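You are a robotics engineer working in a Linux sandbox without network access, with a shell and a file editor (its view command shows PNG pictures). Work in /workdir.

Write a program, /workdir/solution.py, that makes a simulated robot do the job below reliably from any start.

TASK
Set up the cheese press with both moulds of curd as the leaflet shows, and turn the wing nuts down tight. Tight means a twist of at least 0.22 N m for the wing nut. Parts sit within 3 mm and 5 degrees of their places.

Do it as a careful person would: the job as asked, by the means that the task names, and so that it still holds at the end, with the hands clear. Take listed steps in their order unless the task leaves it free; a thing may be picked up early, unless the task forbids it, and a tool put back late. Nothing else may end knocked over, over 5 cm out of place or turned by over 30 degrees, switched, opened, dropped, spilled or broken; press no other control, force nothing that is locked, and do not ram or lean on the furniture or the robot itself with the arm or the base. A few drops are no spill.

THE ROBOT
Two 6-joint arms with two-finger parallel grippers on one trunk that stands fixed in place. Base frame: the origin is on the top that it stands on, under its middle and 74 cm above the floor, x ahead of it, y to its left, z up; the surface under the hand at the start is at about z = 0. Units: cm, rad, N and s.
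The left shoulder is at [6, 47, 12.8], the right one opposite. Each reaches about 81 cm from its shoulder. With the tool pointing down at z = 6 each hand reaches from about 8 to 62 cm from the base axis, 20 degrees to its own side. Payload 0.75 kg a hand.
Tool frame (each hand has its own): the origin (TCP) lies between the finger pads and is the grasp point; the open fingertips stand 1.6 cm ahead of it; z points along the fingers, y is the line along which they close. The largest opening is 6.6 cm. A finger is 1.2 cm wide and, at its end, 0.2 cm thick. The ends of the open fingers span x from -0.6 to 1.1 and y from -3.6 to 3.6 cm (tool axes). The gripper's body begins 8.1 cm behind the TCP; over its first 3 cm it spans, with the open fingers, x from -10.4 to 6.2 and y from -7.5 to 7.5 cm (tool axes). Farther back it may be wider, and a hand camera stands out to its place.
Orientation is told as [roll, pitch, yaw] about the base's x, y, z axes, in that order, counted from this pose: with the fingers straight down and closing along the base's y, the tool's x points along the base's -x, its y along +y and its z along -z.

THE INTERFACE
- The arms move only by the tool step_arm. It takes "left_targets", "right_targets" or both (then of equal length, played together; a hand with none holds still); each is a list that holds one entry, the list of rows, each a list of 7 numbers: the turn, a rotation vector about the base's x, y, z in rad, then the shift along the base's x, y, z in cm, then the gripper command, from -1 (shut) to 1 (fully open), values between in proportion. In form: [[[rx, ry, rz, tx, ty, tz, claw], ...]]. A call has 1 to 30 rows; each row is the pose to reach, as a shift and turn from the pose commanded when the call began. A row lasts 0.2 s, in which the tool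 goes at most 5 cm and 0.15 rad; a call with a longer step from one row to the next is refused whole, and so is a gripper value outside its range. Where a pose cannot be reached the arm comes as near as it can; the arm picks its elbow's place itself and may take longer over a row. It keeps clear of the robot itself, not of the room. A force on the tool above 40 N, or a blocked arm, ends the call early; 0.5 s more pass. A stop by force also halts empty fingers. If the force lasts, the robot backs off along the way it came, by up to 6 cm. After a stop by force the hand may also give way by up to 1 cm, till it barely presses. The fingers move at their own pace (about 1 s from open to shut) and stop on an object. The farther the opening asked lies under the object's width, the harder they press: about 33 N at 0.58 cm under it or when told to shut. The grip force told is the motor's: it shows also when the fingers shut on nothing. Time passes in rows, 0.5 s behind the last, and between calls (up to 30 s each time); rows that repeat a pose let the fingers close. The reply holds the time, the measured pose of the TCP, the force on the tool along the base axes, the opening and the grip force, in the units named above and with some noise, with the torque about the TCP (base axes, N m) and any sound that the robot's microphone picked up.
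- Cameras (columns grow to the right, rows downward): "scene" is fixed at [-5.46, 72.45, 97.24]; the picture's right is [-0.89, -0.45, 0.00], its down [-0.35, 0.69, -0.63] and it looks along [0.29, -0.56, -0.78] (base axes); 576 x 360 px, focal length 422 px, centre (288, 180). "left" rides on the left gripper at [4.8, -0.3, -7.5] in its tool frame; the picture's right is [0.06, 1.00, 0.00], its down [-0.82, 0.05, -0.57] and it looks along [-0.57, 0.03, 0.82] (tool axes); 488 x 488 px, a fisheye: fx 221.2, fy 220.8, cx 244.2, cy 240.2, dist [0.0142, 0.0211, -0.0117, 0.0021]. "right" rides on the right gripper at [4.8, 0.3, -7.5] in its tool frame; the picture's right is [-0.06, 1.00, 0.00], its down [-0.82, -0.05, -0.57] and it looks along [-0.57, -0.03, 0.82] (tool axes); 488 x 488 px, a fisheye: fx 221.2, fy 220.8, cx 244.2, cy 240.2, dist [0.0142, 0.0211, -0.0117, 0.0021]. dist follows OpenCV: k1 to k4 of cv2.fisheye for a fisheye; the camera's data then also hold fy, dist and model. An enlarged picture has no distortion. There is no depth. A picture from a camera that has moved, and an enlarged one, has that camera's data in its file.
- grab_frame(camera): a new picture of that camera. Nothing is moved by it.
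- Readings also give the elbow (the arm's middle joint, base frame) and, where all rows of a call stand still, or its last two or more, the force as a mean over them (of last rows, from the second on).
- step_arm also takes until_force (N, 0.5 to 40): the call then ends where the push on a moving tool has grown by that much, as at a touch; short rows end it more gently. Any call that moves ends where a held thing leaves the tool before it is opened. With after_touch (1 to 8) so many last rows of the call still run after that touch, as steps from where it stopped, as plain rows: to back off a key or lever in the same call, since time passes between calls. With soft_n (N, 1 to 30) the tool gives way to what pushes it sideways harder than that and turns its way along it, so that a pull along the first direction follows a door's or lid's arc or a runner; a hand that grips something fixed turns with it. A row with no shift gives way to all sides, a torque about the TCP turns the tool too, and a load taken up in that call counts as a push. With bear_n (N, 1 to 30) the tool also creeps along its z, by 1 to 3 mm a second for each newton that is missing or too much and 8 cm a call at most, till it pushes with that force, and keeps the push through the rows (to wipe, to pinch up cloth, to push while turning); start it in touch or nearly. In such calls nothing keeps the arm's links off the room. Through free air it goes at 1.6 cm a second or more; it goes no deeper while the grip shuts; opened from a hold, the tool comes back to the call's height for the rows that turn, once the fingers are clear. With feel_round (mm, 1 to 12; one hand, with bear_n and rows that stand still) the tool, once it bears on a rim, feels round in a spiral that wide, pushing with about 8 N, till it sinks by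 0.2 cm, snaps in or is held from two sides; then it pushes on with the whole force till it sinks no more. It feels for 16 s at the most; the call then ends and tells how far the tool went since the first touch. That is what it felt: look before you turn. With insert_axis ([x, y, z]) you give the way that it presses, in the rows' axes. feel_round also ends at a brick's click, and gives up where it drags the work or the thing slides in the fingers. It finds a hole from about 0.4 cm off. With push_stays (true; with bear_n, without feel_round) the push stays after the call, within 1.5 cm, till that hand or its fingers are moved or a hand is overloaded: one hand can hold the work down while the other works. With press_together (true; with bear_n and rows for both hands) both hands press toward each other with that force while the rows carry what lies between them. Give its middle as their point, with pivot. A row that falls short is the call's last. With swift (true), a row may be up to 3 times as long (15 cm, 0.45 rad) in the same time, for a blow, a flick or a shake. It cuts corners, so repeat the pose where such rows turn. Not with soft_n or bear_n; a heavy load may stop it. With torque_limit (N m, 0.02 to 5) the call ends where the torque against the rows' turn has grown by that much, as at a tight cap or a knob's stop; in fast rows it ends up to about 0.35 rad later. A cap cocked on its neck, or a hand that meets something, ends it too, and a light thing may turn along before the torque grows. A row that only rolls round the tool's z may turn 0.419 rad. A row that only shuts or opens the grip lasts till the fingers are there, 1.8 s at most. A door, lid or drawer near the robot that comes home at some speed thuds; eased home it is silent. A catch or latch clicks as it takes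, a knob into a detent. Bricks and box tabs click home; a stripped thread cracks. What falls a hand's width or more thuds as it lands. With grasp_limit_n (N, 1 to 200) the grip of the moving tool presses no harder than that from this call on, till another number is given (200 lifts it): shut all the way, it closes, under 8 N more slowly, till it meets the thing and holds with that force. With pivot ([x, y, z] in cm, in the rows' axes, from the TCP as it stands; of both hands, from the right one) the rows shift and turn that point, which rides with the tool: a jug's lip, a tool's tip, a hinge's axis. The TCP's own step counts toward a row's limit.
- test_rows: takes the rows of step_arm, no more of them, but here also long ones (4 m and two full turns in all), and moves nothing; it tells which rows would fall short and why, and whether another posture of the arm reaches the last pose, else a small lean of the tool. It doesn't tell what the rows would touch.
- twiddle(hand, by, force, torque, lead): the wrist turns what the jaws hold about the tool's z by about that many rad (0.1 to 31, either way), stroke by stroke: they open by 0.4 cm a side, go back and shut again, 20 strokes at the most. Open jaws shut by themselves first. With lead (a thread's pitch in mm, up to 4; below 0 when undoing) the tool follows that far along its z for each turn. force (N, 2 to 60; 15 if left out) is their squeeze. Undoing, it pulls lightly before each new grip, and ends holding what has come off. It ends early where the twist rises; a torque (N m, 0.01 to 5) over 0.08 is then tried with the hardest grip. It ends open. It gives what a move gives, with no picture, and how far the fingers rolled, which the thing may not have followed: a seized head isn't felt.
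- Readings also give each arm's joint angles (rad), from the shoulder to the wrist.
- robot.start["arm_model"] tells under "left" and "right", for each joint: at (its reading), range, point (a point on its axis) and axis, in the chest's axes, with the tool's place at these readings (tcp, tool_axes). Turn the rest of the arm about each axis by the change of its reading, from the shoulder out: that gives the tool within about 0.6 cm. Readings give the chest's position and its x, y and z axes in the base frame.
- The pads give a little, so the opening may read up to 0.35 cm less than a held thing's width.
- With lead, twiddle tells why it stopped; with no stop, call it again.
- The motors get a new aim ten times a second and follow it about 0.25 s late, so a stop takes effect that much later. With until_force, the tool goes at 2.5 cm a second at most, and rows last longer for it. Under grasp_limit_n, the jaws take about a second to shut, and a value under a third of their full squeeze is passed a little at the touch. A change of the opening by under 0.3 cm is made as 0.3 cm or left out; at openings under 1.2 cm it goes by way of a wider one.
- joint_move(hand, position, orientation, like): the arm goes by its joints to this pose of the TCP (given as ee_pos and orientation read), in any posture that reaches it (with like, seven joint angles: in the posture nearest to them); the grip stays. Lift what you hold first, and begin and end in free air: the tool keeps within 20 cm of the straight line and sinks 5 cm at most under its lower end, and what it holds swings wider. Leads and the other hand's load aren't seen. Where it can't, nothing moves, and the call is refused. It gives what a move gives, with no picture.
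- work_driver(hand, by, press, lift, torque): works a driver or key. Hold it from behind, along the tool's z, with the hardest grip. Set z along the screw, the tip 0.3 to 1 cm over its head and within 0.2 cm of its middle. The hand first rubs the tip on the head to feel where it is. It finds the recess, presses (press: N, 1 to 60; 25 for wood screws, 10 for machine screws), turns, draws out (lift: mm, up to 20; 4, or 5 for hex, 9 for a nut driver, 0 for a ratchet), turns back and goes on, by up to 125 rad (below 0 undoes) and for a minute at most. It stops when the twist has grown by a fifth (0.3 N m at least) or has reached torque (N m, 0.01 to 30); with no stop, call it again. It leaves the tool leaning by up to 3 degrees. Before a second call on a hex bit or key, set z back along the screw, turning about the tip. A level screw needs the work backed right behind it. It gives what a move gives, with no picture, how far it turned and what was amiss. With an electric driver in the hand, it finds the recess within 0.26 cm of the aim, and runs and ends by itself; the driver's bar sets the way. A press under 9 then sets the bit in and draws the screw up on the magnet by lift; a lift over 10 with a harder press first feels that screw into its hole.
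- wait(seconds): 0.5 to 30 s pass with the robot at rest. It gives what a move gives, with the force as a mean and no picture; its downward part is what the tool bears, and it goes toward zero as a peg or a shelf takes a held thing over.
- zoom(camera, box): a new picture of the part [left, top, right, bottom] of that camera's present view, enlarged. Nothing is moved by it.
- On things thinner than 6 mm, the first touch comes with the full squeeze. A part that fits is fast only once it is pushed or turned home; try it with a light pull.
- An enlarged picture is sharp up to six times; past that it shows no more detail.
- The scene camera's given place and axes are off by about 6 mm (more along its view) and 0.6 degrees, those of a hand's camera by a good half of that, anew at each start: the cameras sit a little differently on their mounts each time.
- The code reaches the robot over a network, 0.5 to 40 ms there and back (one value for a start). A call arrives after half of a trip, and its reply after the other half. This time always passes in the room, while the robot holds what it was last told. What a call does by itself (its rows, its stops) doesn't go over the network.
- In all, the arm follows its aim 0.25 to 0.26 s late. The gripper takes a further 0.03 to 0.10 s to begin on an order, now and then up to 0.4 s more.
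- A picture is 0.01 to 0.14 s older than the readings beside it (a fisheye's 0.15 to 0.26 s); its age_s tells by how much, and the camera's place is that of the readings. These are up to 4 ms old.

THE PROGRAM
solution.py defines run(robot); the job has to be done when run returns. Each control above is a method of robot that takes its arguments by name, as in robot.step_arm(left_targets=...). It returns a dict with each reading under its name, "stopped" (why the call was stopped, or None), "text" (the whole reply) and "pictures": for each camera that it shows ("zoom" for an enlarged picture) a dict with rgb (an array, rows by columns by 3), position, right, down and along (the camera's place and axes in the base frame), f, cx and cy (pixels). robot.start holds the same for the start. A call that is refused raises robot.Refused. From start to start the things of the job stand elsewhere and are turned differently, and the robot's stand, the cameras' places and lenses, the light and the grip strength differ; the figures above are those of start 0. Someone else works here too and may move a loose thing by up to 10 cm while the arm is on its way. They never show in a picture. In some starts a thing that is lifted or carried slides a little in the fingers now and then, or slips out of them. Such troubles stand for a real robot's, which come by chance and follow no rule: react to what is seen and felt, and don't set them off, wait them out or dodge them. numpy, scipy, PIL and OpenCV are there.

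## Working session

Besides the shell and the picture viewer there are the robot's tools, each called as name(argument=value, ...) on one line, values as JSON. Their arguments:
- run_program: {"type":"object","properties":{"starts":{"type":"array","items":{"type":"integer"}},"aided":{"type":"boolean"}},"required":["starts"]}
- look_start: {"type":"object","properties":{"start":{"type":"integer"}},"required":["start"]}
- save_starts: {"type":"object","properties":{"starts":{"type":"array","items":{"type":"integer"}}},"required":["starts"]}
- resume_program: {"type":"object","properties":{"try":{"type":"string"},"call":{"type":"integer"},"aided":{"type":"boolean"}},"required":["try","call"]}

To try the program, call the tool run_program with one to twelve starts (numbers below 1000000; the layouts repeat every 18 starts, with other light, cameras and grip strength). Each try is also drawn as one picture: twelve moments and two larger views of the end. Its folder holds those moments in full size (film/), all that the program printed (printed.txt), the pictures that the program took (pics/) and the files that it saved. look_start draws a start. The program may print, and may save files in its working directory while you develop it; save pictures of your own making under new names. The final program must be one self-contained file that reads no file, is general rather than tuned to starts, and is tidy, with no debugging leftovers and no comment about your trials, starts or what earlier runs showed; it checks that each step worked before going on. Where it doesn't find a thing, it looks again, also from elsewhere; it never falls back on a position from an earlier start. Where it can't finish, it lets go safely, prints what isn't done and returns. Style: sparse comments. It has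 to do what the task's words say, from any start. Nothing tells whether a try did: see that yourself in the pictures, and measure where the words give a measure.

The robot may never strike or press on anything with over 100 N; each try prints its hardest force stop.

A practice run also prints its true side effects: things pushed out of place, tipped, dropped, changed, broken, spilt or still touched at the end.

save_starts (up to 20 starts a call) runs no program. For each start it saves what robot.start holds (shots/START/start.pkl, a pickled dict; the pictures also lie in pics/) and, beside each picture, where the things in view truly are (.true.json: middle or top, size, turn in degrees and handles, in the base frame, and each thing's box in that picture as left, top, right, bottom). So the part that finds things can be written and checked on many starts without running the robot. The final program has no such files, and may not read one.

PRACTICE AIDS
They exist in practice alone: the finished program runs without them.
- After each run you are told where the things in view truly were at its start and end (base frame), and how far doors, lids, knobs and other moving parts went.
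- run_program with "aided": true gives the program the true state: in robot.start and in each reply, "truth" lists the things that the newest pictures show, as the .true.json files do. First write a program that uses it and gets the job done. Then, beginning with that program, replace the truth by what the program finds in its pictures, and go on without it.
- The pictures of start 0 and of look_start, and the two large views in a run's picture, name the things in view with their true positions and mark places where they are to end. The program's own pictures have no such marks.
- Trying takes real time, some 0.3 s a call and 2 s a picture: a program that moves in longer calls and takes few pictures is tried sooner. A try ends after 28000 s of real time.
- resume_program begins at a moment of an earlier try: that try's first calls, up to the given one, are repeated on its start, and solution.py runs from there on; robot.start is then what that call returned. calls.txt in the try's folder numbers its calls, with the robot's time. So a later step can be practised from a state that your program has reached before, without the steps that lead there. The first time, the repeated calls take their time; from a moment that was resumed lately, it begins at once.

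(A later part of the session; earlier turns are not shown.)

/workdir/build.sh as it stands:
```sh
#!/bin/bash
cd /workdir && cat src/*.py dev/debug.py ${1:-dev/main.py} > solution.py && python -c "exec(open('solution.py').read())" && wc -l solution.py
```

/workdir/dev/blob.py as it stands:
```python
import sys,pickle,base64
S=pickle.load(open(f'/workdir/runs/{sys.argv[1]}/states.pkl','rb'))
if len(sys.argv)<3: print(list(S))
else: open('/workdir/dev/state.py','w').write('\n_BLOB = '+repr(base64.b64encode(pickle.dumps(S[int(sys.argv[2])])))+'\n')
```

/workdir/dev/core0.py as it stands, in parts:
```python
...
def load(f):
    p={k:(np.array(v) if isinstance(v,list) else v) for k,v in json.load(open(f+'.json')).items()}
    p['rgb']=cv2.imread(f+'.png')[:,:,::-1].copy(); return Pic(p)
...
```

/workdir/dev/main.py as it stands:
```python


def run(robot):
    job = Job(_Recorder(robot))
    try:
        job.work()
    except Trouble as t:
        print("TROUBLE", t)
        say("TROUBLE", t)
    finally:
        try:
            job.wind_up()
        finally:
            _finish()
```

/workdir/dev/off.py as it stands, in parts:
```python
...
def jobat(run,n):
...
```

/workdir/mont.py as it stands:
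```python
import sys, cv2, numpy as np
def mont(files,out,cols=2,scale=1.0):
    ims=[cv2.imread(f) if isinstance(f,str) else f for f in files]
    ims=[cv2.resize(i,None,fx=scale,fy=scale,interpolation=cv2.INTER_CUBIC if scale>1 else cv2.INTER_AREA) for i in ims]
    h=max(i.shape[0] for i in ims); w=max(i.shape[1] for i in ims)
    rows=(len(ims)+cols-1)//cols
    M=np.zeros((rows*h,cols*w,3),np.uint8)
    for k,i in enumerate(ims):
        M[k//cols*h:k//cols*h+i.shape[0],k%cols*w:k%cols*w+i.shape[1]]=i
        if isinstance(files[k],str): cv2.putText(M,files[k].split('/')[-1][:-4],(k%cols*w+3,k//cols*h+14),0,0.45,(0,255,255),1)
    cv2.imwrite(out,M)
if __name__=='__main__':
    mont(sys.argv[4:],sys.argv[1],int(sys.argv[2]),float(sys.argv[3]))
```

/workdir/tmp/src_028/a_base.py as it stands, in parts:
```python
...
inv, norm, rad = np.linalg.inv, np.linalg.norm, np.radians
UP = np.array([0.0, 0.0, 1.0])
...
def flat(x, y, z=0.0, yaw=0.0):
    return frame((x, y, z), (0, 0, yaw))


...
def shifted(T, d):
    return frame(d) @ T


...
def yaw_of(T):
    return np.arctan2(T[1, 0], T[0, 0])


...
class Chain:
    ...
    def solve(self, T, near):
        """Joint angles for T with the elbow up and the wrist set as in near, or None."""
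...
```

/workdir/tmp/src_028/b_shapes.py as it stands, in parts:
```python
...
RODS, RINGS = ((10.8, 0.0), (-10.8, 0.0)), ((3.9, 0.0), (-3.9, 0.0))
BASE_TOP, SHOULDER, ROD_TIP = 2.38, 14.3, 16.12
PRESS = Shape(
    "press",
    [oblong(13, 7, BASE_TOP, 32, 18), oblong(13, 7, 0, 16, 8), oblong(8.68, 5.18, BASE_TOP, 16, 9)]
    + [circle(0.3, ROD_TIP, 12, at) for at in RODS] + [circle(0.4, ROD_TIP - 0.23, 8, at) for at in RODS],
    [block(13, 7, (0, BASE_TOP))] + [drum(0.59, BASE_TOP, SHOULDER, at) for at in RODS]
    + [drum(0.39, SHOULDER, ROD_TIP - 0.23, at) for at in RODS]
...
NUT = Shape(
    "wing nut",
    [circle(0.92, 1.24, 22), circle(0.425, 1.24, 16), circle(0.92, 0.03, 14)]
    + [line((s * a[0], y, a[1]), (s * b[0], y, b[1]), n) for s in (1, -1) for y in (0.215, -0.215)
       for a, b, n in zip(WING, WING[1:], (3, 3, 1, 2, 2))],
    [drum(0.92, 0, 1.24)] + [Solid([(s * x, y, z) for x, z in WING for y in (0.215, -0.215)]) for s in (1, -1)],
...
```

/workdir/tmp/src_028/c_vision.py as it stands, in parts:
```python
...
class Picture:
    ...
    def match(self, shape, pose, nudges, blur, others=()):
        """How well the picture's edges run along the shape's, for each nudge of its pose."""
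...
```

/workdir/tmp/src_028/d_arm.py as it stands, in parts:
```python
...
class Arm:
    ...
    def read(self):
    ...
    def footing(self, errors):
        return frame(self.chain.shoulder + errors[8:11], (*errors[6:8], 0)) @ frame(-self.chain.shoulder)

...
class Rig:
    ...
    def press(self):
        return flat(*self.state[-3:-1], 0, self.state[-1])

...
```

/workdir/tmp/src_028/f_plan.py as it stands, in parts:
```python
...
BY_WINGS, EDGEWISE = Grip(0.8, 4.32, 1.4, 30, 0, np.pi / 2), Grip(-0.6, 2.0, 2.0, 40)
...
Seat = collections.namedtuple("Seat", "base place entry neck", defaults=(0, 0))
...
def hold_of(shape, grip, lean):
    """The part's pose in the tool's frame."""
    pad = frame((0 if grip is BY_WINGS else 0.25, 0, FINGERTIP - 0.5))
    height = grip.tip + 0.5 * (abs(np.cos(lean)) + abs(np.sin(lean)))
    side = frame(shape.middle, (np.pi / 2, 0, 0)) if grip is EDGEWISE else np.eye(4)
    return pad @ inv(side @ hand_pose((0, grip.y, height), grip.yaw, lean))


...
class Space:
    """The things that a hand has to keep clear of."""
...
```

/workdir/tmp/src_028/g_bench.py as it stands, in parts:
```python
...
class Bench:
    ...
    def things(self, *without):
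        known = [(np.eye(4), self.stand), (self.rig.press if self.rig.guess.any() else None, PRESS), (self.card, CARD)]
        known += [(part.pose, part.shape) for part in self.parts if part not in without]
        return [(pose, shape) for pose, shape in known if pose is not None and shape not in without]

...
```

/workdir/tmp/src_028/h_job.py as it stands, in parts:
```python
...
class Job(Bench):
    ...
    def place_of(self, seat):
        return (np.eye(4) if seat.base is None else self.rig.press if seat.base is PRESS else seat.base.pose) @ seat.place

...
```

run_program(starts=[150,151,152,153,154,155])

```text
start 150: the program ran to its end; ended at 1958 s after 1190 calls; force stops 1, the hardest at 40 N; side effects: none; picture: runs/028_start150/film.png
truly, at the start (base frame, cm): whey pan middle [16.2, 25.2, 1.2], turned -111.0 degrees; press bar middle [46.3, -26.9, 1.0], turned -111.0 degrees; cheese mould middle [42.9, 15.9, 2.6], turned -99.0 degrees; follower middle [34.7, 38.6, 2.0], turned -80.0 degrees; press spring middle [11.6, -13.0, 1.5], turned -94.0 degrees; spring collar middle [10.7, -23.9, 0.5], turned -77.0 degrees; cheese mould middle [33.9, 24.5, 2.6], turned -84.0 degrees; follower middle [28.6, 47.0, 2.0], turned -114.0 degrees; press spring middle [17.6, -15.0, 1.5], turned -56.0 degrees; spring collar middle [17.7, -29.8, 0.5], turned -116.0 degrees; wing nut middle [18.9, -36.8, 1.3], turned -109.0 degrees; wing nut middle [26.1, -41.5, 1.3], turned -87.0 degrees; leaflet middle [63.4, 26.5, 13.3], turned -90.0 degrees; water jug middle [68.0, -50.0, 10.5], turned -75.0 degrees
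truly, at the end (base frame, cm): whey pan middle [30.0, 0.1, 3.0], turned 90.0 degrees; press bar middle [30.0, 0.1, 10.2], turned -90.0 degrees; cheese mould middle [30.1, -3.8, 4.8], turned -127.0 degrees; follower middle [30.1, -3.8, 7.2], turned -140.0 degrees; press spring middle [29.9, 10.9, 12.7], turned -104.0 degrees; spring collar middle [30.1, -10.8, 14.7], turned -155.0 degrees; cheese mould middle [30.0, 4.0, 4.8], turned 9.0 degrees; follower middle [29.9, 4.0, 7.2], turned -45.0 degrees; press spring middle [29.9, -10.8, 12.7], turned -151.0 degrees; spring collar middle [30.0, 10.8, 14.7], turned -147.0 degrees; wing nut middle [30.0, 10.8, 16.5], turned -143.0 degrees; wing nut middle [30.0, -10.8, 16.5], turned 99.0 degrees
The press is set up and both wing nuts are tight.

start 151: the program ran to its end; ended at 1258 s after 789 calls; force stops 0; side effects: none; picture: runs/028_start151/film.png
truly, at the start (base frame, cm): whey pan middle [12.8, 19.7, 1.2], turned -97.0 degrees; press bar middle [40.4, -33.0, 1.0], turned -90.0 degrees; cheese mould middle [31.5, 15.5, 2.6], turned -113.0 degrees; follower middle [29.7, 33.1, 2.0], turned -93.0 degrees; press spring middle [15.1, -26.5, 1.5], turned -66.0 degrees; spring collar middle [21.2, -35.6, 0.5], turned -96.0 degrees; cheese mould middle [26.4, 24.8, 2.6], turned -71.0 degrees; follower middle [21.9, 38.0, 2.0], turned -72.0 degrees; press spring middle [24.0, -23.4, 1.5], turned -84.0 degrees; spring collar middle [32.2, -24.4, 0.5], turned -123.0 degrees; wing nut middle [7.2, -32.6, 1.3], turned -87.0 degrees; wing nut middle [34.0, -46.6, 1.3], turned -94.0 degrees; leaflet middle [49.0, 13.3, 13.3], turned -94.0 degrees; water jug middle [63.0, -55.0, 10.5],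 turned -75.0 degrees
truly, at the end (base frame, cm): whey pan middle [25.0, -4.9, 3.0], turned -90.0 degrees; press bar middle [25.0, -5.1, 10.2], turned -90.0 degrees; cheese mould middle [25.0, -8.7, 4.8], turned -120.0 degrees; follower middle [25.0, -8.7, 7.2], turned 27.0 degrees; press spring middle [25.0, -15.9, 12.7], turned -95.0 degrees; spring collar middle [25.0, -15.8, 14.8], turned -33.0 degrees; cheese mould middle [25.0, -0.9, 4.8], turned 47.0 degrees; follower middle [24.9, -0.9, 7.2], turned -87.0 degrees; press spring middle [24.9, 5.7, 12.7], turned -33.0 degrees; spring collar middle [25.0, 5.8, 14.8], turned 168.0 degrees; wing nut middle [25.0, 5.8, 16.5], turned -25.0 degrees; wing nut middle [25.0, -15.8, 16.5], turned 86.0 degrees
The press is set up and both wing nuts are tight.

start 152: the program ran to its end; ended at 1241 s after 758 calls; force stops 0; side effects: none; picture: runs/028_start152/film.png
truly, at the start (base frame, cm): whey pan middle [9.0, 25.9, 1.2], turned -116.0 degrees; press bar middle [31.2, -32.0, 1.0], turned -69.0 degrees; cheese mould middle [25.6, 20.0, 2.6], turned -79.0 degrees; follower middle [30.3, 38.5, 2.0], turned -116.0 degrees; press spring middle [2.6, -14.7, 1.5], turned -123.0 degrees; spring collar middle [6.7, -22.7, 0.5], turned -120.0 degrees; cheese mould middle [29.3, 29.1, 2.6], turned -113.0 degrees; follower middle [22.3, 43.8, 2.0], turned -87.0 degrees; press spring middle [29.9, -15.6, 1.5], turned -55.0 degrees; spring collar middle [15.2, -29.1, 0.5], turned -100.0 degrees; wing nut middle [4.9, -33.4, 1.3], turned -71.0 degrees; wing nut middle [18.3, -36.4, 1.3], turned -74.0 degrees; leaflet middle [47.9, 35.5, 13.3], turned -88.0 degrees; water jug middle [58.0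, -50.0, 10.5], turned -75.0 degrees
truly, at the end (base frame, cm): whey pan middle [20.0, 0.1, 3.0], turned -90.0 degrees; press bar middle [20.0, 0.1, 10.2], turned -90.0 degrees; cheese mould middle [20.0, -3.7, 4.8], turned -93.0 degrees; follower middle [20.0, 4.1, 7.2], turned -145.0 degrees; press spring middle [20.0, -10.8, 12.7], turned 158.0 degrees; spring collar middle [20.0, 10.8, 14.8], turned -140.0 degrees; cheese mould middle [20.0, 4.1, 4.8], turned -4.0 degrees; follower middle [19.9, -3.8, 7.2], turned -163.0 degrees; press spring middle [20.0, 10.8, 12.7], turned -157.0 degrees; spring collar middle [20.0, -10.8, 14.8], turned -130.0 degrees; wing nut middle [20.0, 10.8, 16.5], turned -48.0 degrees; wing nut middle [20.0, -10.8, 16.5], turned 99.0 degrees; leaflet middle [47.9, 35.5, 13.3], turned -88.0 degrees; water jug middle [58.0, -50.0, 10.5], turned -75.0 degrees
The press is set up and both wing nuts are tight.

start 153: the program ran to its end; ended at 1255 s after 728 calls; force stops 0; side effects: none; picture: runs/028_start153/film.png
truly, at the start (base frame, cm): whey pan middle [7.5, 19.4, 1.2], turned -87.0 degrees; press bar middle [35.5, -25.9, 1.0], turned -95.0 degrees; cheese mould middle [28.7, 21.1, 2.6], turned -118.0 degrees; follower middle [31.9, 36.3, 2.0], turned -67.0 degrees; press spring middle [19.2, -20.6, 1.5], turned -84.0 degrees; spring collar middle [17.0, -29.7, 0.5], turned -88.0 degrees; cheese mould middle [22.0, 32.2, 2.6], turned -61.0 degrees; follower middle [29.9, 45.5, 2.0], turned -102.0 degrees; press spring middle [23.0, -25.3, 1.5], turned -95.0 degrees; spring collar middle [12.0, -24.6, 0.5], turned -59.0 degrees; wing nut middle [12.5, -31.7, 1.3], turned -101.0 degrees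; wing nut middle [23.1, -36.7, 1.3], turned -45.0 degrees; leaflet middle [52.0, 23.9, 13.3], turned -82.0 degrees; water jug middle [63.0, -50.0, 10.5], turned -75.0 degrees
truly, at the end (base frame, cm): whey pan middle [25.0, 0.1, 3.0], turned -90.0 degrees; press bar middle [25.0, -0.1, 10.2], turned -90.0 degrees; cheese mould middle [25.0, -3.7, 4.8], turned -101.0 degrees; follower middle [24.9, -3.7, 7.2], turned -128.0 degrees; press spring middle [25.0, 10.7, 12.7], turned 117.0 degrees; spring collar middle [25.0, 10.7, 14.8], turned -156.0 degrees; cheese mould middle [24.9, 4.1, 4.8], turned 45.0 degrees; follower middle [24.9, 4.1, 7.2], turned -149.0 degrees; press spring middle [25.0, -10.8, 12.7], turned -65.0 degrees; spring collar middle [25.0, -10.8, 14.8], turned -89.0 degrees; wing nut middle [25.0, 10.8, 16.5], turned -179.0 degrees; wing nut middle [25.0, -10.8, 16.5], turned 127.0 degrees; leaflet middle [52.0, 23.9, 13.3], turned -82.0 degrees
The press is set up and both wing nuts are tight.

start 154: the program ran to its end; ended at 585 s after 460 calls; force stops 0; side effects: none; picture: runs/028_start154/film.png
truly, at the start (base frame, cm): whey pan middle [9.1, 22.4, 1.2], turned -110.0 degrees; press bar middle [38.9, -16.5, 1.0], turned -117.0 degrees; cheese mould middle [23.7, 19.5, 2.6], turned -123.0 degrees; follower middle [27.8, 42.1, 2.0], turned -68.0 degrees; press spring middle [13.9, -23.7, 1.5], turned -51.0 degrees; spring collar middle [25.4, -27.5, 0.5], turned -75.0 degrees; cheese mould middle [30.2, 29.5, 2.6], turned -64.0 degrees; follower middle [16.6, 37.9, 2.0], turned -97.0 degrees; press spring middle [26.0, -19.4, 1.5], turned -88.0 degrees; spring collar middle [18.0, -28.6, 0.5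], turned -70.0 degrees; wing nut middle [8.6, -31.9, 1.3], turned -101.0 degrees; wing nut middle [17.8, -39.0, 1.3], turned -115.0 degrees; leaflet middle [50.0, 36.9, 13.3], turned -97.0 degrees; water jug middle [58.0, -50.0, 10.5], turned -75.0 degrees
truly, at the end (base frame, cm): whey pan middle [20.0, 0.1, 3.0], turned -90.0 degrees; press bar middle [20.0, 0.0, 10.2], turned -90.0 degrees; cheese mould middle [20.0, 4.0, 4.8], turned -4.0 degrees; follower middle [20.0, -3.6, 7.2], turned -102.0 degrees; press spring middle [19.9, -10.8, 12.7], turned -112.0 degrees; spring collar middle [25.4, -27.5, 0.5], turned -75.0 degrees; cheese mould middle [20.0, -3.7, 4.8], turned -78.0 degrees; follower middle [20.0, 4.1, 7.2], turned -101.0 degrees; press spring middle [20.0, 10.8, 12.7], turned -79.0 degrees; spring collar middle [18.0, -28.6, 0.5], turned -70.0 degrees; wing nut middle [8.6, -31.9, 1.3], turned -101.0 degrees; wing nut middle [17.8, -39.0, 1.3], turned -115.0 degrees; leaflet middle [50.0, 36.9, 13.3], turned -97.0 degrees; water jug middle [58.0, -50.0, 10.5], turned -75.0 degrees
Cannot go on: there is no place to put the spring down.
Not in place: 1 x spring, 2 x collar, 2 x wing nut

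start 155: the program ran to its end; ended at 1148 s after 730 calls; force stops 0; side effects: none; picture: runs/028_start155/film.png
truly, at the start (base frame, cm): whey pan middle [15.2, 26.2, 1.2], turned -123.0 degrees; press bar middle [47.0, -21.6, 1.0], turned -118.0 degrees; cheese mould middle [37.3, 31.7, 2.6], turned -96.0 degrees; follower middle [37.5, 52.4, 2.0], turned -99.0 degrees; press spring middle [34.1, -15.9, 1.5], turned -103.0 degrees; spring collar middle [12.4, -7.9, 0.5], turned -118.0 degrees; cheese mould middle [36.2, 41.5, 2.6], turned -99.0 degrees; follower middle [26.6, 50.0, 2.0], turned -99.0 degrees; press spring middle [23.5, -8.1, 1.5], turned -58.0 degrees; spring collar middle [28.4, -18.5, 0.5], turned -81.0 degrees; wing nut middle [22.9, -25.0, 1.3], turned -60.0 degrees; wing nut middle [18.6, -16.2, 1.3], turned -68.0 degrees; leaflet middle [54.7, 50.9, 13.3], turned -95.0 degrees
truly, at the end (base frame, cm): whey pan middle [29.9, 10.1, 3.0], turned -90.0 degrees; press bar middle [30.0, 10.0, 10.2], turned -90.0 degrees; cheese mould middle [29.8, 6.2, 4.8], turned -157.0 degrees; follower middle [29.8, 6.3, 7.2], turned 160.0 degrees; press spring middle [29.9, -0.9, 12.7], turned -84.0 degrees; spring collar middle [30.0, 20.8, 14.8], turned -117.0 degrees; cheese mould middle [29.9, 14.1, 4.8], turned -40.0 degrees; follower middle [29.9, 14.1, 7.2], turned 25.0 degrees; press spring middle [30.0, 20.7, 12.7], turned -105.0 degrees; spring collar middle [30.0, -0.8, 14.8], turned -98.0 degrees; wing nut middle [30.0, 20.8, 16.5], turned 25.0 degrees; wing nut middle [18.6, -16.2, 1.3], turned -68.0 degrees; leaflet middle [54.7, 50.9, 13.3], turned -95.0 degrees
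Cannot go on: the wing nut could not be put in its place.
Not in place: 1 x wing nut
```

```bash
cd /workdir; ls runs/028_start154 runs/028_start154/film; tail -42 runs/028_start154/calls.txt | cut -c1-230; ls runs/028_start154/pics | tail -12
```

```text
runs/028_start154:
calls.txt
film
film.png
pics
printed.txt
solution.py

runs/028_start154/film:
00_0s.png
01_26s.png
02_52s.png
03_85s.png
04_113s.png
05_142s.png
06_182s.png
07_228s.png
08_289s.png
09_383s.png
10_472s.png
11_585s.png
419 531.4 s step_arm
420 532.5 s step_arm
421 533.4 s step_arm
422 534.4 s step_arm
423 535.9 s step_arm
424 537.1 s step_arm
425 537.1 s zoom
426 538.3 s step_arm
427 539.9 s step_arm
428 541.1 s step_arm
429 542.2 s step_arm
430 543.5 s step_arm
431 544.5 s step_arm
432 545.4 s step_arm
433 546.8 s step_arm
434 548.1 s step_arm
435 551.0 s step_arm
436 552.5 s step_arm
437 552.5 s grab_frame
438 552.7 s zoom
439 556.0 s step_arm
440 557.3 s step_arm
441 557.3 s grab_frame
442 557.5 s zoom
443 558.5 s step_arm
444 559.7 s step_arm
445 560.8 s step_arm
446 562.0 s step_arm
447 562.9 s step_arm
448 563.9 s step_arm
449 565.4 s step_arm
450 566.5 s step_arm
451 566.6 s zoom
452 569.0 s step_arm
453 573.6 s step_arm
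454 573.6 s zoom
455 575.2 s step_arm
456 576.5 s step_arm
457 577.6 s step_arm
458 582.8 s step_arm
459 583.5 s joint_move
460 584.5 s step_arm
481_right.json
481_right.png
482_zoom.json
482_zoom.png
486_right.json
486_right.png
487_zoom.json
487_zoom.png
496_zoom.json
496_zoom.png
499_zoom.json
499_zoom.png
```

```bash
cd /workdir && tail -60 runs/028_start155/calls.txt | cut -c1-200; ls runs/028_start155/pics | tail -12; grep -n -i -E "stop|force" runs/028_start150/calls.txt | head -5 | cut -c1-250
```

```text
671 979.2 s step_arm
672 980.8 s step_arm
673 986.3 s step_arm
674 988.4 s step_arm
675 994.6 s step_arm
676 995.8 s step_arm
677 996.9 s step_arm
678 998.1 s step_arm
679 999.2 s step_arm
680 1000.4 s step_arm
681 1001.5 s step_arm
682 1002.7 s step_arm
683 1003.8 s step_arm
684 1005.0 s step_arm
685 1005.9 s step_arm
686 1007.7 s step_arm
687 1009.0 s step_arm
688 1020.1 s step_arm
689 1020.9 s joint_move
690 1024.1 s step_arm
691 1025.5 s step_arm
692 1025.5 s grab_frame
693 1025.8 s zoom
694 1034.2 s step_arm
695 1034.2 s grab_frame
696 1034.6 s zoom
697 1043.2 s step_arm
698 1043.3 s grab_frame
699 1043.6 s zoom
700 1052.5 s step_arm
701 1052.6 s grab_frame
702 1053.0 s zoom
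703 1061.7 s step_arm
704 1061.7 s grab_frame
705 1062.1 s zoom
706 1070.8 s step_arm
707 1070.8 s grab_frame
708 1071.3 s zoom
709 1080.3 s step_arm
710 1080.3 s grab_frame
711 1080.7 s zoom
712 1089.7 s step_arm
713 1089.7 s grab_frame
714 1090.1 s zoom
715 1099.1 s step_arm
716 1099.1 s grab_frame
717 1099.5 s zoom
718 1108.4 s step_arm
719 1108.4 s grab_frame
720 1108.8 s zoom
721 1117.6 s step_arm
722 1117.6 s grab_frame
723 1118.0 s zoom
724 1126.9 s step_arm
725 1126.9 s grab_frame
726 1127.3 s zoom
727 1136.2 s step_arm
728 1136.2 s grab_frame
729 1136.6 s zoom
730 1148.0 s step_arm
782_right.json
782_right.png
783_zoom.json
783_zoom.png
785_right.json
785_right.png
786_zoom.json
786_zoom.png
788_right.json
788_right.png
789_zoom.json
789_zoom.png
```

```bash
cd /workdir && python mont.py tmp/m.png 4 0.7 runs/028_start154/pics/{481_right,482_zoom,486_right,487_zoom,496_zoom,499_zoom}.png runs/028_start155/pics/{788_right,789_zoom}.png
```

```text
(no output)
```

View /workdir/tmp/m.png

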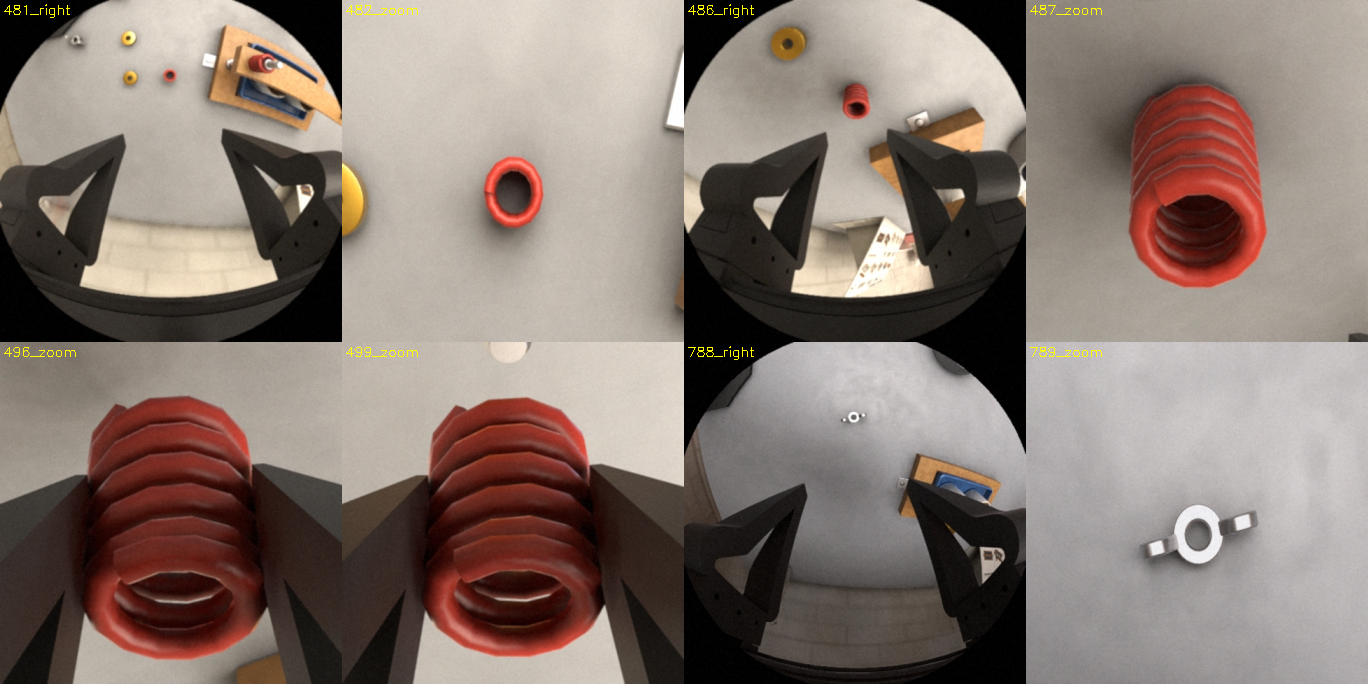

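```bash
cd /workdir && ./build.sh
```

```text
2023 solution.py
```

run_program(starts=[154,155], aided=true)

```text
start 154: the program ran to its end; ended at 1372 s after 905 calls; force stops 0; side effects: none; picture: runs/029_start154/film.png
truly, at the start (base frame, cm): whey pan middle [9.1, 22.4, 1.2], turned -110.0 degrees; press bar middle [38.9, -16.5, 1.0], turned -117.0 degrees; cheese mould middle [23.7, 19.5, 2.6], turned -123.0 degrees; follower middle [27.8, 42.1, 2.0], turned -68.0 degrees; press spring middle [13.9, -23.7, 1.5], turned -51.0 degrees; spring collar middle [25.4, -27.5, 0.5], turned -75.0 degrees; cheese mould middle [30.2, 29.5, 2.6], turned -64.0 degrees; follower middle [16.6, 37.9, 2.0], turned -97.0 degrees; press spring middle [26.0, -19.4, 1.5], turned -88.0 degrees; spring collar middle [18.0, -28.6, 0.5], turned -70.0 degrees; wing nut middle [8.6, -31.9, 1.3], turned -101.0 degrees; wing nut middle [17.8, -39.0, 1.3], turned -115.0 degrees; leaflet middle [50.0, 36.9, 13.3], turned -97.0 degrees; water jug middle [58.0, -50.0, 10.5], turned -75.0 degrees
truly, at the end (base frame, cm): whey pan middle [19.9, -0.1, 3.0], turned -90.0 degrees; press bar middle [20.0, -0.1, 10.2], turned -90.0 degrees; cheese mould middle [20.0, 3.8, 4.8], turned -6.0 degrees; follower middle [20.1, 3.9, 7.2], turned 34.0 degrees; press spring middle [19.9, -10.8, 12.7], turned -102.0 degrees; spring collar middle [20.0, 10.8, 14.7], turned 90.0 degrees; cheese mould middle [20.0, -4.0, 4.8], turned -79.0 degrees; follower middle [20.1, -4.1, 7.2], turned -114.0 degrees; press spring middle [20.0, 10.7, 12.7], turned -68.0 degrees; spring collar middle [20.0, -10.8, 14.8], turned -46.0 degrees; wing nut middle [20.0, 10.8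, 16.5], turned -7.0 degrees; wing nut middle [20.0, -10.8, 16.5], turned 117.0 degrees; leaflet middle [50.0, 36.9, 13.3], turned -97.0 degrees; water jug middle [58.0, -50.0, 10.5], turned -75.0 degrees
The press is set up and both wing nuts are tight.

start 155: the program ran to its end; ended at 1110 s after 683 calls; force stops 0; side effects: none; picture: runs/029_start155/film.png
truly, at the start (base frame, cm): whey pan middle [15.2, 26.2, 1.2], turned -123.0 degrees; press bar middle [47.0, -21.6, 1.0], turned -118.0 degrees; cheese mould middle [37.3, 31.7, 2.6], turned -96.0 degrees; follower middle [37.5, 52.4, 2.0], turned -99.0 degrees; press spring middle [34.1, -15.9, 1.5], turned -103.0 degrees; spring collar middle [12.4, -7.9, 0.5], turned -118.0 degrees; cheese mould middle [36.2, 41.5, 2.6], turned -99.0 degrees; follower middle [26.6, 50.0, 2.0], turned -99.0 degrees; press spring middle [23.5, -8.1, 1.5], turned -58.0 degrees; spring collar middle [28.4, -18.5, 0.5], turned -81.0 degrees; wing nut middle [22.9, -25.0, 1.3], turned -60.0 degrees; wing nut middle [18.6, -16.2, 1.3], turned -68.0 degrees; leaflet middle [54.7, 50.9, 13.3], turned -95.0 degrees
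truly, at the end (base frame, cm): whey pan middle [29.9, 10.1, 3.0], turned -90.0 degrees; press bar middle [30.0, 10.1, 10.2], turned -90.0 degrees; cheese mould middle [29.9, 6.3, 4.8], turned -66.0 degrees; follower middle [29.8, 6.3, 7.2], turned 141.0 degrees; press spring middle [29.9, -0.8, 12.7], turned -84.0 degrees; spring collar middle [30.0, 20.8, 14.8], turned -118.0 degrees; cheese mould middle [29.9, 14.0, 4.8], turned -38.0 degrees; follower middle [29.9, 14.1, 7.2], turned -39.0 degrees; press spring middle [30.0, 20.7, 12.7], turned -105.0 degrees; spring collar middle [30.0, -0.8, 14.8], turned -98.0 degrees; wing nut middle [30.0, 20.8, 16.5], turned 28.0 degrees; wing nut middle [18.6, -16.2, 1.3], turned -68.0 degrees; leaflet middle [54.7, 50.9, 13.3], turned -95.0 degrees
TROUBLE the wing nut could not be put in its place
Not in place: 1 x wing nut
```

```bash
cd /workdir; tail -45 runs/029_start155/notes.txt | grep -v -E "settle|creep|stroke" | cut -c1-170 | head -30; python dev/blob.py 029_start155; echo; grep -n -E "trouble|plan|blocked" runs/029_start154/notes.txt | cut -c1-150; grep -E "hold spring" runs/029_start154/notes.txt
```

```text
[625] wings 0.83 [30.62 20.69 15.43] 89.85
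[640] trouble no hand can bring the wing nut to its place
[646] confirm wing nut [ 19.13 -16.34   1.22] 111.69 0.56 0.72 true [18.6, -16.2, 1.3] y-68 t0
[646] trouble no hand can bring the wing nut to its place
[649] confirm wing nut [ 19.11 -16.34   1.2 ] 111.65 0.52 0.74 true [18.6, -16.2, 1.3] y-68 t0
[649] trouble no hand can bring the wing nut to its place
[652] confirm wing nut [ 19.13 -16.34   1.24] 112.12 0.54 0.79 true [18.6, -16.2, 1.3] y-68 t0
[652] trouble no hand can bring the wing nut to its place
[655] confirm wing nut [ 19.13 -16.3    1.26] 111.91 0.55 0.77 true [18.6, -16.2, 1.3] y-68 t0
[655] trouble no hand can bring the wing nut to its place
[658] confirm wing nut [ 19.11 -16.31   1.27] 111.81 0.56 0.74 true [18.6, -16.2, 1.3] y-68 t0
[658] trouble no hand can bring the wing nut to its place
[661] confirm wing nut [ 19.12 -16.32   1.24] 111.64 0.57 0.75 true [18.6, -16.2, 1.3] y-68 t0
[661] trouble no hand can bring the wing nut to its place
[664] confirm wing nut [ 19.12 -16.34   1.25] 111.79 0.58 0.76 true [18.6, -16.2, 1.3] y-68 t0
[664] trouble no hand can bring the wing nut to its place
[667] confirm wing nut [ 19.14 -16.33   1.27] 111.92 0.59 0.79 true [18.6, -16.2, 1.3] y-68 t0
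[667] trouble no hand can bring the wing nut to its place
[670] confirm wing nut [ 19.11 -16.3    1.24] 111.49 0.54 0.76 true [18.6, -16.2, 1.3] y-68 t0
[670] trouble no hand can bring the wing nut to its place
[673] confirm wing nut [ 19.12 -16.34   1.26] 111.67 0.54 0.74 true [18.6, -16.2, 1.3] y-68 t0
[673] trouble no hand can bring the wing nut to its place
[676] confirm wing nut [ 19.11 -16.33   1.25] 111.97 0.53 0.76 true [18.6, -16.2, 1.3] y-68 t0
[676] trouble no hand can bring the wing nut to its place
[679] confirm wing nut [ 19.12 -16.31   1.3 ] 111.79 0.56 0.77 true [18.6, -16.2, 1.3] y-68 t0
[679] trouble no hand can bring the wing nut to its place
[682] confirm wing nut [ 19.13 -16.34   1.3 ] 112.08 0.51 0.79 true [18.6, -16.2, 1.3] y-68 t0
[682] trouble no hand can bring the wing nut to its place
[682] TROUBLE the wing nut could not be put in its place
[63, 108, 148, 195, 209, 244, 277, 345, 383, 420, 450, 479, 640, 646, 649, 652, 655, 658, 661, 664, 667, 670, 673, 676, 679, 682]

27:[75] plan whey pan left 3.12 0.28 lean 0.00 0.00  [14.03 20.24  2.51]
44:[115] plan mould left 1.15 5.80 lean 0.00 0.00  [30.82 29.01  4.79]
66:[156] plan mould left 1.51 5.80 lean 0.00 0.00  [24.03 18.93  4.81]
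87:[202] plan follower left 3.63 2.80 lean 0.00 0.00  [28.53 41.59  4.31]
109:[242] plan follower left 4.10 2.80 lean 0.00 0.00  [17.17 37.33  4.31]
128:[277] plan bar right 1.10 3.60 lean 0.00 0.00  [ 38.97 -16.8    1.96]
153:[319] plan spring right 1.41 2.15 lean 0.00 0.00  [ 13.87 -23.86   2.73]
178:[359] plan spring right 4.68 2.15 lean 20.00 20.00  [ 25.96 -20.     2.87]
183:[372] trouble the spring did not go into its place
187:[385] plan spring right 4.57 2.15 lean 20.00 20.00  [ 27.1  -20.86   2.91]
212:[424] plan collar right 2.00 2.55 lean 0.00 0.00  [ 18.19 -28.89   1.84]
228:[453] plan collar right 4.44 2.55 lean 20.00 20.00  [ 25.19 -28.04   2.11]
249:[486] blocked 1.66
266:[508] blocked 1.84
276:[521] blocked 1.79
288:[536] blocked 1.80
298:[549] blocked 1.84
315:[570] blocked 1.86
328:[586] blocked 1.82
343:[604] blocked 1.83
355:[619] blocked 1.83
357:[621] trouble the collar did not go into its place
361:[638] plan collar left 4.59 2.55 lean 20.00 20.00  [32.77 -8.87  1.97]
375:[667] plan wing nut right 6.01 1.84 lean 10.00 10.00 relay [ 24. -27.] [ 18.06 -39.13   1.9 ]
384:[692] plan wing nut right 0.94 4.32 lean 0.00 0.00  [ 24.03 -26.94   2.46]
415:[782] plan wing nut right 6.97 1.84 lean 10.00 10.00 relay [33.  0.] [  8.68 -31.8    2.04]
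426:[811] plan wing nut left 1.92 4.32 lean 0.00 0.00  [32.95 -0.01  2.46]
[332] hold spring 2.10 0.80 64 [-0.11 -0.67  0.01] [ 0.06  0.02 -0.12]
[335] hold spring 2.10 0.78 65 [-0.11 -0.25  0.03] [-0.   -0.   -0.01]
[372] hold spring 2.05 0.82 56 [ 0.14 -1.43 -0.02] [-0.01  0.04 -0.18]
[400] hold spring 2.05 0.85 54 [-0.18 -0.98  0.04] [ 0.08  0.04 -0.14]
[403] hold spring 2.05 0.87 54 [-0.12 -0.22  0.03] [ 0.01  0.   -0.03]
```

```bash
cd /workdir && sed -n 178,186p runs/029_start154/notes.txt | cut -c1-170;  sed -n 228,266p runs/029_start154/notes.txt | cut -c1-170; sed -n 361,374p runs/029_start154/notes.txt | cut -c1-170
cat > dev/t26.py <<'EOF'
exec(open('/workdir/dev/off.py').read())
job=jobat('029_start155',646); part=[p for p in job.parts if p.shape is NUT and not p.seated][0]
print(job.rig.press[:3,3],np.degrees(yaw_of(job.rig.press)))
space=Space(job.things(part))
for at in RODS:
  seat=Seat(PRESS,flat(*at,15.3),ROD_TIP-15.3,SHOULDER-15.3); place=job.place_of(seat)
  for arm in job.arms:
    print(arm.side,place[:3,3],norm(place[:2,3]-arm.chain.shoulder[:2]),np.degrees(arm.errors[:6]), arm.chain.range.T)
    T=place@inv(hold_of(NUT,BY_WINGS,0))
    for z in (0,1,2,3,4.3):
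        Z=shifted(T,UP*z); q=arm.chain.solve(inv(arm.footing(arm.errors))@Z,np.zeros(6))
        print('  ',z,None if q is None else (q-arm.errors[:6]).round(2))
EOF
python dev/t26.py
```

```text
[359] plan spring right 4.68 2.15 lean 20.00 20.00  [ 25.96 -20.     2.87]
[364] confirm spring [ 25.97 -19.69   1.22] 0.00 0.77 0.88 true [26.0, -19.4, 1.5] y-88 t0
[368]   settle 0.65 [-0.    0.01 -0.01 -0.07 -0.06 -0.38] [0.   0.   0.   2.7  0.   6.49]
[369] take [ 0.05  0.02 -0.08]
[372] hold spring 2.05 0.82 56 [ 0.14 -1.43 -0.02] [-0.01  0.04 -0.18]
[372] trouble the spring did not go into its place
[377] entry 0 [ 0.42  0.03 -0.09] [-0.05  0.15  0.01] [-1.8 -2.2 10.3]
[378]   down 0.29 [0.06 0.3  0.  ] [-1.6 -1.5 13.4] 
[385] confirm spring [ 27.18 -20.72   1.23] 90.00 0.85 0.96 true [27.2, -20.3, 1.5] y-83 t0
[453] plan collar right 4.44 2.55 lean 20.00 20.00  [ 25.19 -28.04   2.11]
[459] confirm collar [ 25.21 -27.84   0.49] 0.00 0.86 0.85 true [25.4, -27.5, 0.5] y-75 t0
[462]   settle 0.65 [-0.01  0.01 -0.   -0.07 -0.12 -0.47] [ 0.    0.    0.   -5.11  0.    5.02]
[463] take [-0.04 -0.02 -0.03]
[466] hold collar 2.50 0.79 56 [ 0.47  0.88 -0.22] [ 0.06  0.02 -0.  ]
[469] hold collar 2.50 0.76 56 [-0.61 -0.01  0.23] [ 0.01  0.   -0.02]
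[470] seat press 0.87 63 [0.04 0.1  0.05]
[471]  close 0.80 30 [-0.03 -0.01  0.01]
[473]   settle 5.51 [-0.01  0.01  0.   -0.06 -0.03 -0.69] [0.   0.   0.   2.56 4.03 0.  ]
[474]   settle 11.91 [-0.01 -0.    0.    0.09  0.18 -0.7 ] [ 0.    0.    0.   -2.05 -6.83  0.  ]
[475]   settle 8.97 [-0.01  0.    0.    0.02  0.19 -0.92] [ 0.    0.    0.    0.   -5.9   7.66]
[476]   settle 17.57 [-0.02  0.01  0.01 -0.04 -0.1  -1.04] [0.  0.  0.  0.  8.6 0. ]
[477]   settle 4.44 [-0.02  0.    0.01  0.01 -0.02 -0.96] [ 0.    0.    0.    0.    4.12 -9.07]
[478]   settle 7.11 [-0.01  0.    0.    0.01  0.18 -0.91] [ 0.    0.    0.    0.   -5.11  8.04]
[479]   settle 2.45 [-0.01 -0.    0.01  0.05  0.12 -0.96] [ 0.    0.    0.    0.   -2.85 -8.47]
[480]   settle 1.08 [-0.02  0.    0.01  0.02  0.03 -1.  ] [ 0.    0.    0.    0.    0.   -5.73]
[481] entry 1.82 [ 0.33 -0.33  0.14] [0.05 0.16 1.85] [-0.1 -1.3  3.5]
[482]   down 0.30 [0.05 0.16 1.85] [ 0.4 -2.7  2.5] 
[483]   down 0.47 [0.07 0.35 1.72] [1.2 6.6 4.5] 
[484]   down 0.74 [0.07 0.39 1.69] [0.9 5.6 6. ] 
[485]   down 0.90 [0.02 0.28 1.55] [1.3 3.8 4.5] 
[486] blocked 1.66
[488] hold collar 2.42 0.72 51 [ 1.14 25.95 -1.89] [ 0.25 -0.03 -0.29]
[491] hold collar 2.42 0.75 51 [ 0.01 -0.53  0.04] [-0.01  0.01  0.02]
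[492] seat press 0.68 38 [-0.02  0.06 -0.01]
[493]  close 0.65 26 [ 0.02  0.04 -0.01]
[495]   settle 6.85 [-0.01  0.    0.   -0.02  0.14 -0.42] [ 0.    0.    0.    5.23 -5.77 -6.53]
[496]   settle 2.53 [-0.02  0.   -0.01  0.05  0.02 -0.46] [ 0.    0.    0.   -4.76  0.    6.32]
[497]   settle 2.54 [-0.02  0.   -0.01  0.05  0.02 -0.44] [ 0.    0.    0.   -4.77  0.    6.34]
[498]   settle 3.07 [-0.02  0.   -0.    0.01 -0.01 -0.46] [ 0.    0.    0.    0.    3.27 -2.34]
[499]   settle 17.01 [-0.01  0.01  0.   -0.16  0.06 -0.41] [ 0.    0.    0.   15.9   0.   -8.32]
[500]   settle 2.91 [-0.02  0.01 -0.    0.   -0.01 -0.42] [0.   0.   0.   0.   3.16 0.  ]
[501]   settle 2.55 [-0.02  0.01 -0.    0.03  0.01 -0.31] [ 0.    0.    0.   -2.43  0.    5.15]
[502]   settle 35.44 [-0.   -0.   -0.    0.19  0.19 -0.04] [  0.     0.     0.   -12.81 -12.79   8.67]
[504] entry 1.82 [ 0.8  -0.77 -0.11] [0.19 0.04 1.89] [-1.5 -2.4  2.2]
[505]   down 0.27 [0.21 0.18 1.87] [ 0.2 -0.6  5. ] 
[506]   down 0.57 [0.21 0.24 1.87] [-1.1 -1.2  5.3] 
[507]   down 0.85 [0.25 0.31 1.85] [-0.5 -1.6  7.4] 
[508] blocked 1.84
[638] plan collar left 4.59 2.55 lean 20.00 20.00  [32.77 -8.87  1.97]
[645] confirm collar [32.86 -9.03  0.66] 90.00 0.89 0.88 true [32.7, -8.6, 0.5] y70 t0
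[648]   settle 0.74 [ 0.   -0.    0.   -0.04 -0.02  0.22] [ 0.   -0.    0.    0.    2.43  3.41]
[648] take [ 0.04  0.02 -0.22]
[652] hold collar 2.40 0.73 49 [-0.24  0.56  0.06] [-0.06  0.01 -0.04]
[655] hold collar 2.40 0.73 49 [-0.03 -0.14  0.01] [ 0.    0.   -0.02]
[656] seat press 0.88 122 [ 0.   -0.05  0.02]
[657]  close 0.92 39 [-0.    0.01 -0.01]
[659]   settle 0.67 [ 0.02  0.01  0.    0.07 -0.06 -0.63] [0. 0. 0. 0. 0. 0.]
[660] entry 1.82 [ 0.35  0.2  -0.09] [0.03 0.05 1.48] [-0.7  0.3  1.7]
[661]   down 0.00 [0.01 0.01 1.05] [ 0.4 -0.5  1.5] 
[662]   down 0.00 [0.05 0.05 0.39] [-0.2  1.2  1.7] 
[663]   down 0.00 [0.04 0.02 0.08] [-1.6  3.   7.2] 
[667] placed collar 0.86 56 [ 0.9  -0.59 -0.  ] [0.03 0.09 0.14] true [20.0, 10.8, 14.8] y90 t0
[30.57  9.93  0.  ] 90.1851587939304
left [30.54 20.73 15.3 ] 35.936559454037926 [-0.82 -0.26 -0.19  2.61 -1.06 -0.64] [[-3.05 -1.82  0.03 -3.05 -1.83 -3.05]
 [ 3.05  1.22  3.11  3.05  2.2   3.05]]
   0 [ 0.84  0.02  1.72 -0.05  1.43 -2.3 ]
   1 [ 0.84  0.01  1.7  -0.05  1.46 -2.3 ]
   2 [ 0.84  0.01  1.67 -0.05  1.49 -2.3 ]
   3 [ 0.84  0.01  1.64 -0.05  1.52 -2.3 ]
   4.3 [ 0.84  0.01  1.6  -0.05  1.57 -2.3 ]
right [30.54 20.73 15.3 ] 72.04097928650299 [ 0.21  0.35  0.12 -0.43 -2.35 -3.22] [[-3.05 -1.82  0.03 -3.05 -1.83 -3.05]
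 [ 3.05  1.22  3.11  3.05  2.2   3.05]]
   0 None
   1 None
   2 None
   3 None
   4.3 None
left [30.61 -0.87 15.3 ] 53.81446790599658 [-0.82 -0.26 -0.19  2.61 -1.06 -0.64] [[-3.05 -1.82  0.03 -3.05 -1.83 -3.05]
 [ 3.05  1.22  3.11  3.05  2.2   3.05]]
   0 [ 1.11  0.75  0.59 -0.05  1.83 -2.03]
   1 [ 1.11  0.78  0.51 -0.05  1.88 -2.03]
   2 [ 1.11  0.82  0.39 -0.05  1.96 -2.03]
   3 None
   4.3 None
right [30.61 -0.87 15.3 ] 52.28464929121046 [ 0.21  0.35  0.12 -0.43 -2.35 -3.22] [[-3.05 -1.82  0.03 -3.05 -1.83 -3.05]
 [ 3.05  1.22  3.11  3.05  2.2   3.05]]
   0 [ 1.08  0.64  0.78  0.01  1.76 -2.01]
   1 [ 1.08  0.65  0.73  0.01  1.8  -2.01]
   2 [ 1.08  0.67  0.67  0.01  1.84 -2.01]
   3 [ 1.08  0.69  0.6   0.01  1.9  -2.01]
   4.3 [ 1.08  0.73  0.48  0.01  1.98 -2.01]
```

```bash
cd /workdir && cat > dev/blocks.py <<'EOF'
import glob,re,sys,collections
S=collections.defaultdict(list)
for f in sorted(sum((glob.glob(f'/workdir/runs/{p}*/notes.txt') for p in sys.argv[1:]),[])):
    cur=None
    for l in open(f):
        m=re.match(r'\[(\d+)\] plan (.*?) (left|right) ([\d.]+) [\d.]+ lean ([\d.-]+) ([\d.-]+) (relay)?',l)
        if m:
            cur=None
            if not m[7]: cur=[f.split('/')[3],m[1],float(m[4]),0]; S[m[2],round(float(m[5])/10)*10].append(cur)
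        elif cur and '] blocked' in l: cur[3]+=1
for k in sorted(S): print(k,len(S[k]),'blocked:',[(c[0][:3]+c[0][-4:],c[2],c[3]) for c in S[k] if c[3]])
EOF
python dev/blocks.py 019 020 021 022 023 029; for i in $(seq 0 17); do python - <<EOF
import json,glob
f=glob.glob('/workdir/shots/$i/**/*scene*.true.json',recursive=True)
import pickle
s=pickle.load(open('/workdir/shots/$i/start.pkl','rb'))
d=json.load(open(f[0])); d=d if isinstance(d,list) else d.get('things',d)
print($i,[ (t['name'],t.get('centre') or t.get('top')) for t in d if 'base' in t['name'] or t['name']=='cheese press'], s['arm_model']['left']['point'][1], s['arm_model']['right']['point'][1])
EOF
done
```

```text
('bar', 0) 7 blocked: [('023t144', 1.67, 1)]
('bar', 10) 7 blocked: []
('collar', 0) 14 blocked: [('023t149', 2.05, 1)]
('collar', 10) 4 blocked: []
('collar', 20) 4 blocked: [('029t154', 4.44, 9)]
('follower', 0) 40 blocked: [('023t149', 3.69, 1)]
('follower', 10) 10 blocked: [('023t149', 4.36, 1)]
('follower', 20) 1 blocked: []
('mould', 0) 24 blocked: [('023t146', 1.29, 1)]
('mould', 10) 8 blocked: []
('spring', 0) 15 blocked: [('023t146', 1.66, 1)]
('spring', 10) 8 blocked: []
('spring', 20) 4 blocked: []
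('spring', 40) 1 blocked: []
('spring', 50) 12 blocked: []
('spring', 60) 2 blocked: []
('whey pan', 0) 14 blocked: [('022t138', 3.07, 2), ('023t145', 2.97, 4), ('023t146', 3.13, 1), ('023t147', 2.91, 6)]
('whey pan', 10) 2 blocked: [('022t142', 3.77, 1), ('023t148', 3.76, 2)]
('wing nut', 0) 19 blocked: []
0 [] [6.0, 47.0, 0.0] [6.0, -47.0, 0.0]
1 [] [6.0, 47.0, 0.0] [6.0, -47.0, 0.0]
2 [] [6.0, 47.0, 0.0] [6.0, -47.0, 0.0]
3 [] [6.0, 47.0, 0.0] [6.0, -47.0, 0.0]
4 [] [6.0, 47.0, 0.0] [6.0, -47.0, 0.0]
5 [] [6.0, 47.0, 0.0] [6.0, -47.0, 0.0]
6 [] [6.0, 47.0, 0.0] [6.0, -47.0, 0.0]
7 [] [6.0, 47.0, 0.0] [6.0, -47.0, 0.0]
8 [] [6.0, 47.0, 0.0] [6.0, -47.0, 0.0]
9 [] [6.0, 47.0, 0.0] [6.0, -47.0, 0.0]
10 [] [6.0, 47.0, 0.0] [6.0, -47.0, 0.0]
11 [] [6.0, 47.0, 0.0] [6.0, -47.0, 0.0]
12 [] [6.0, 47.0, 0.0] [6.0, -47.0, 0.0]
13 [] [6.0, 47.0, 0.0] [6.0, -47.0, 0.0]
14 [] [6.0, 47.0, 0.0] [6.0, -47.0, 0.0]
15 [] [6.0, 47.0, 0.0] [6.0, -47.0, 0.0]
16 [] [6.0, 47.0, 0.0] [6.0, -47.0, 0.0]
17 [] [6.0, 47.0, 0.0] [6.0, -47.0, 0.0]
```

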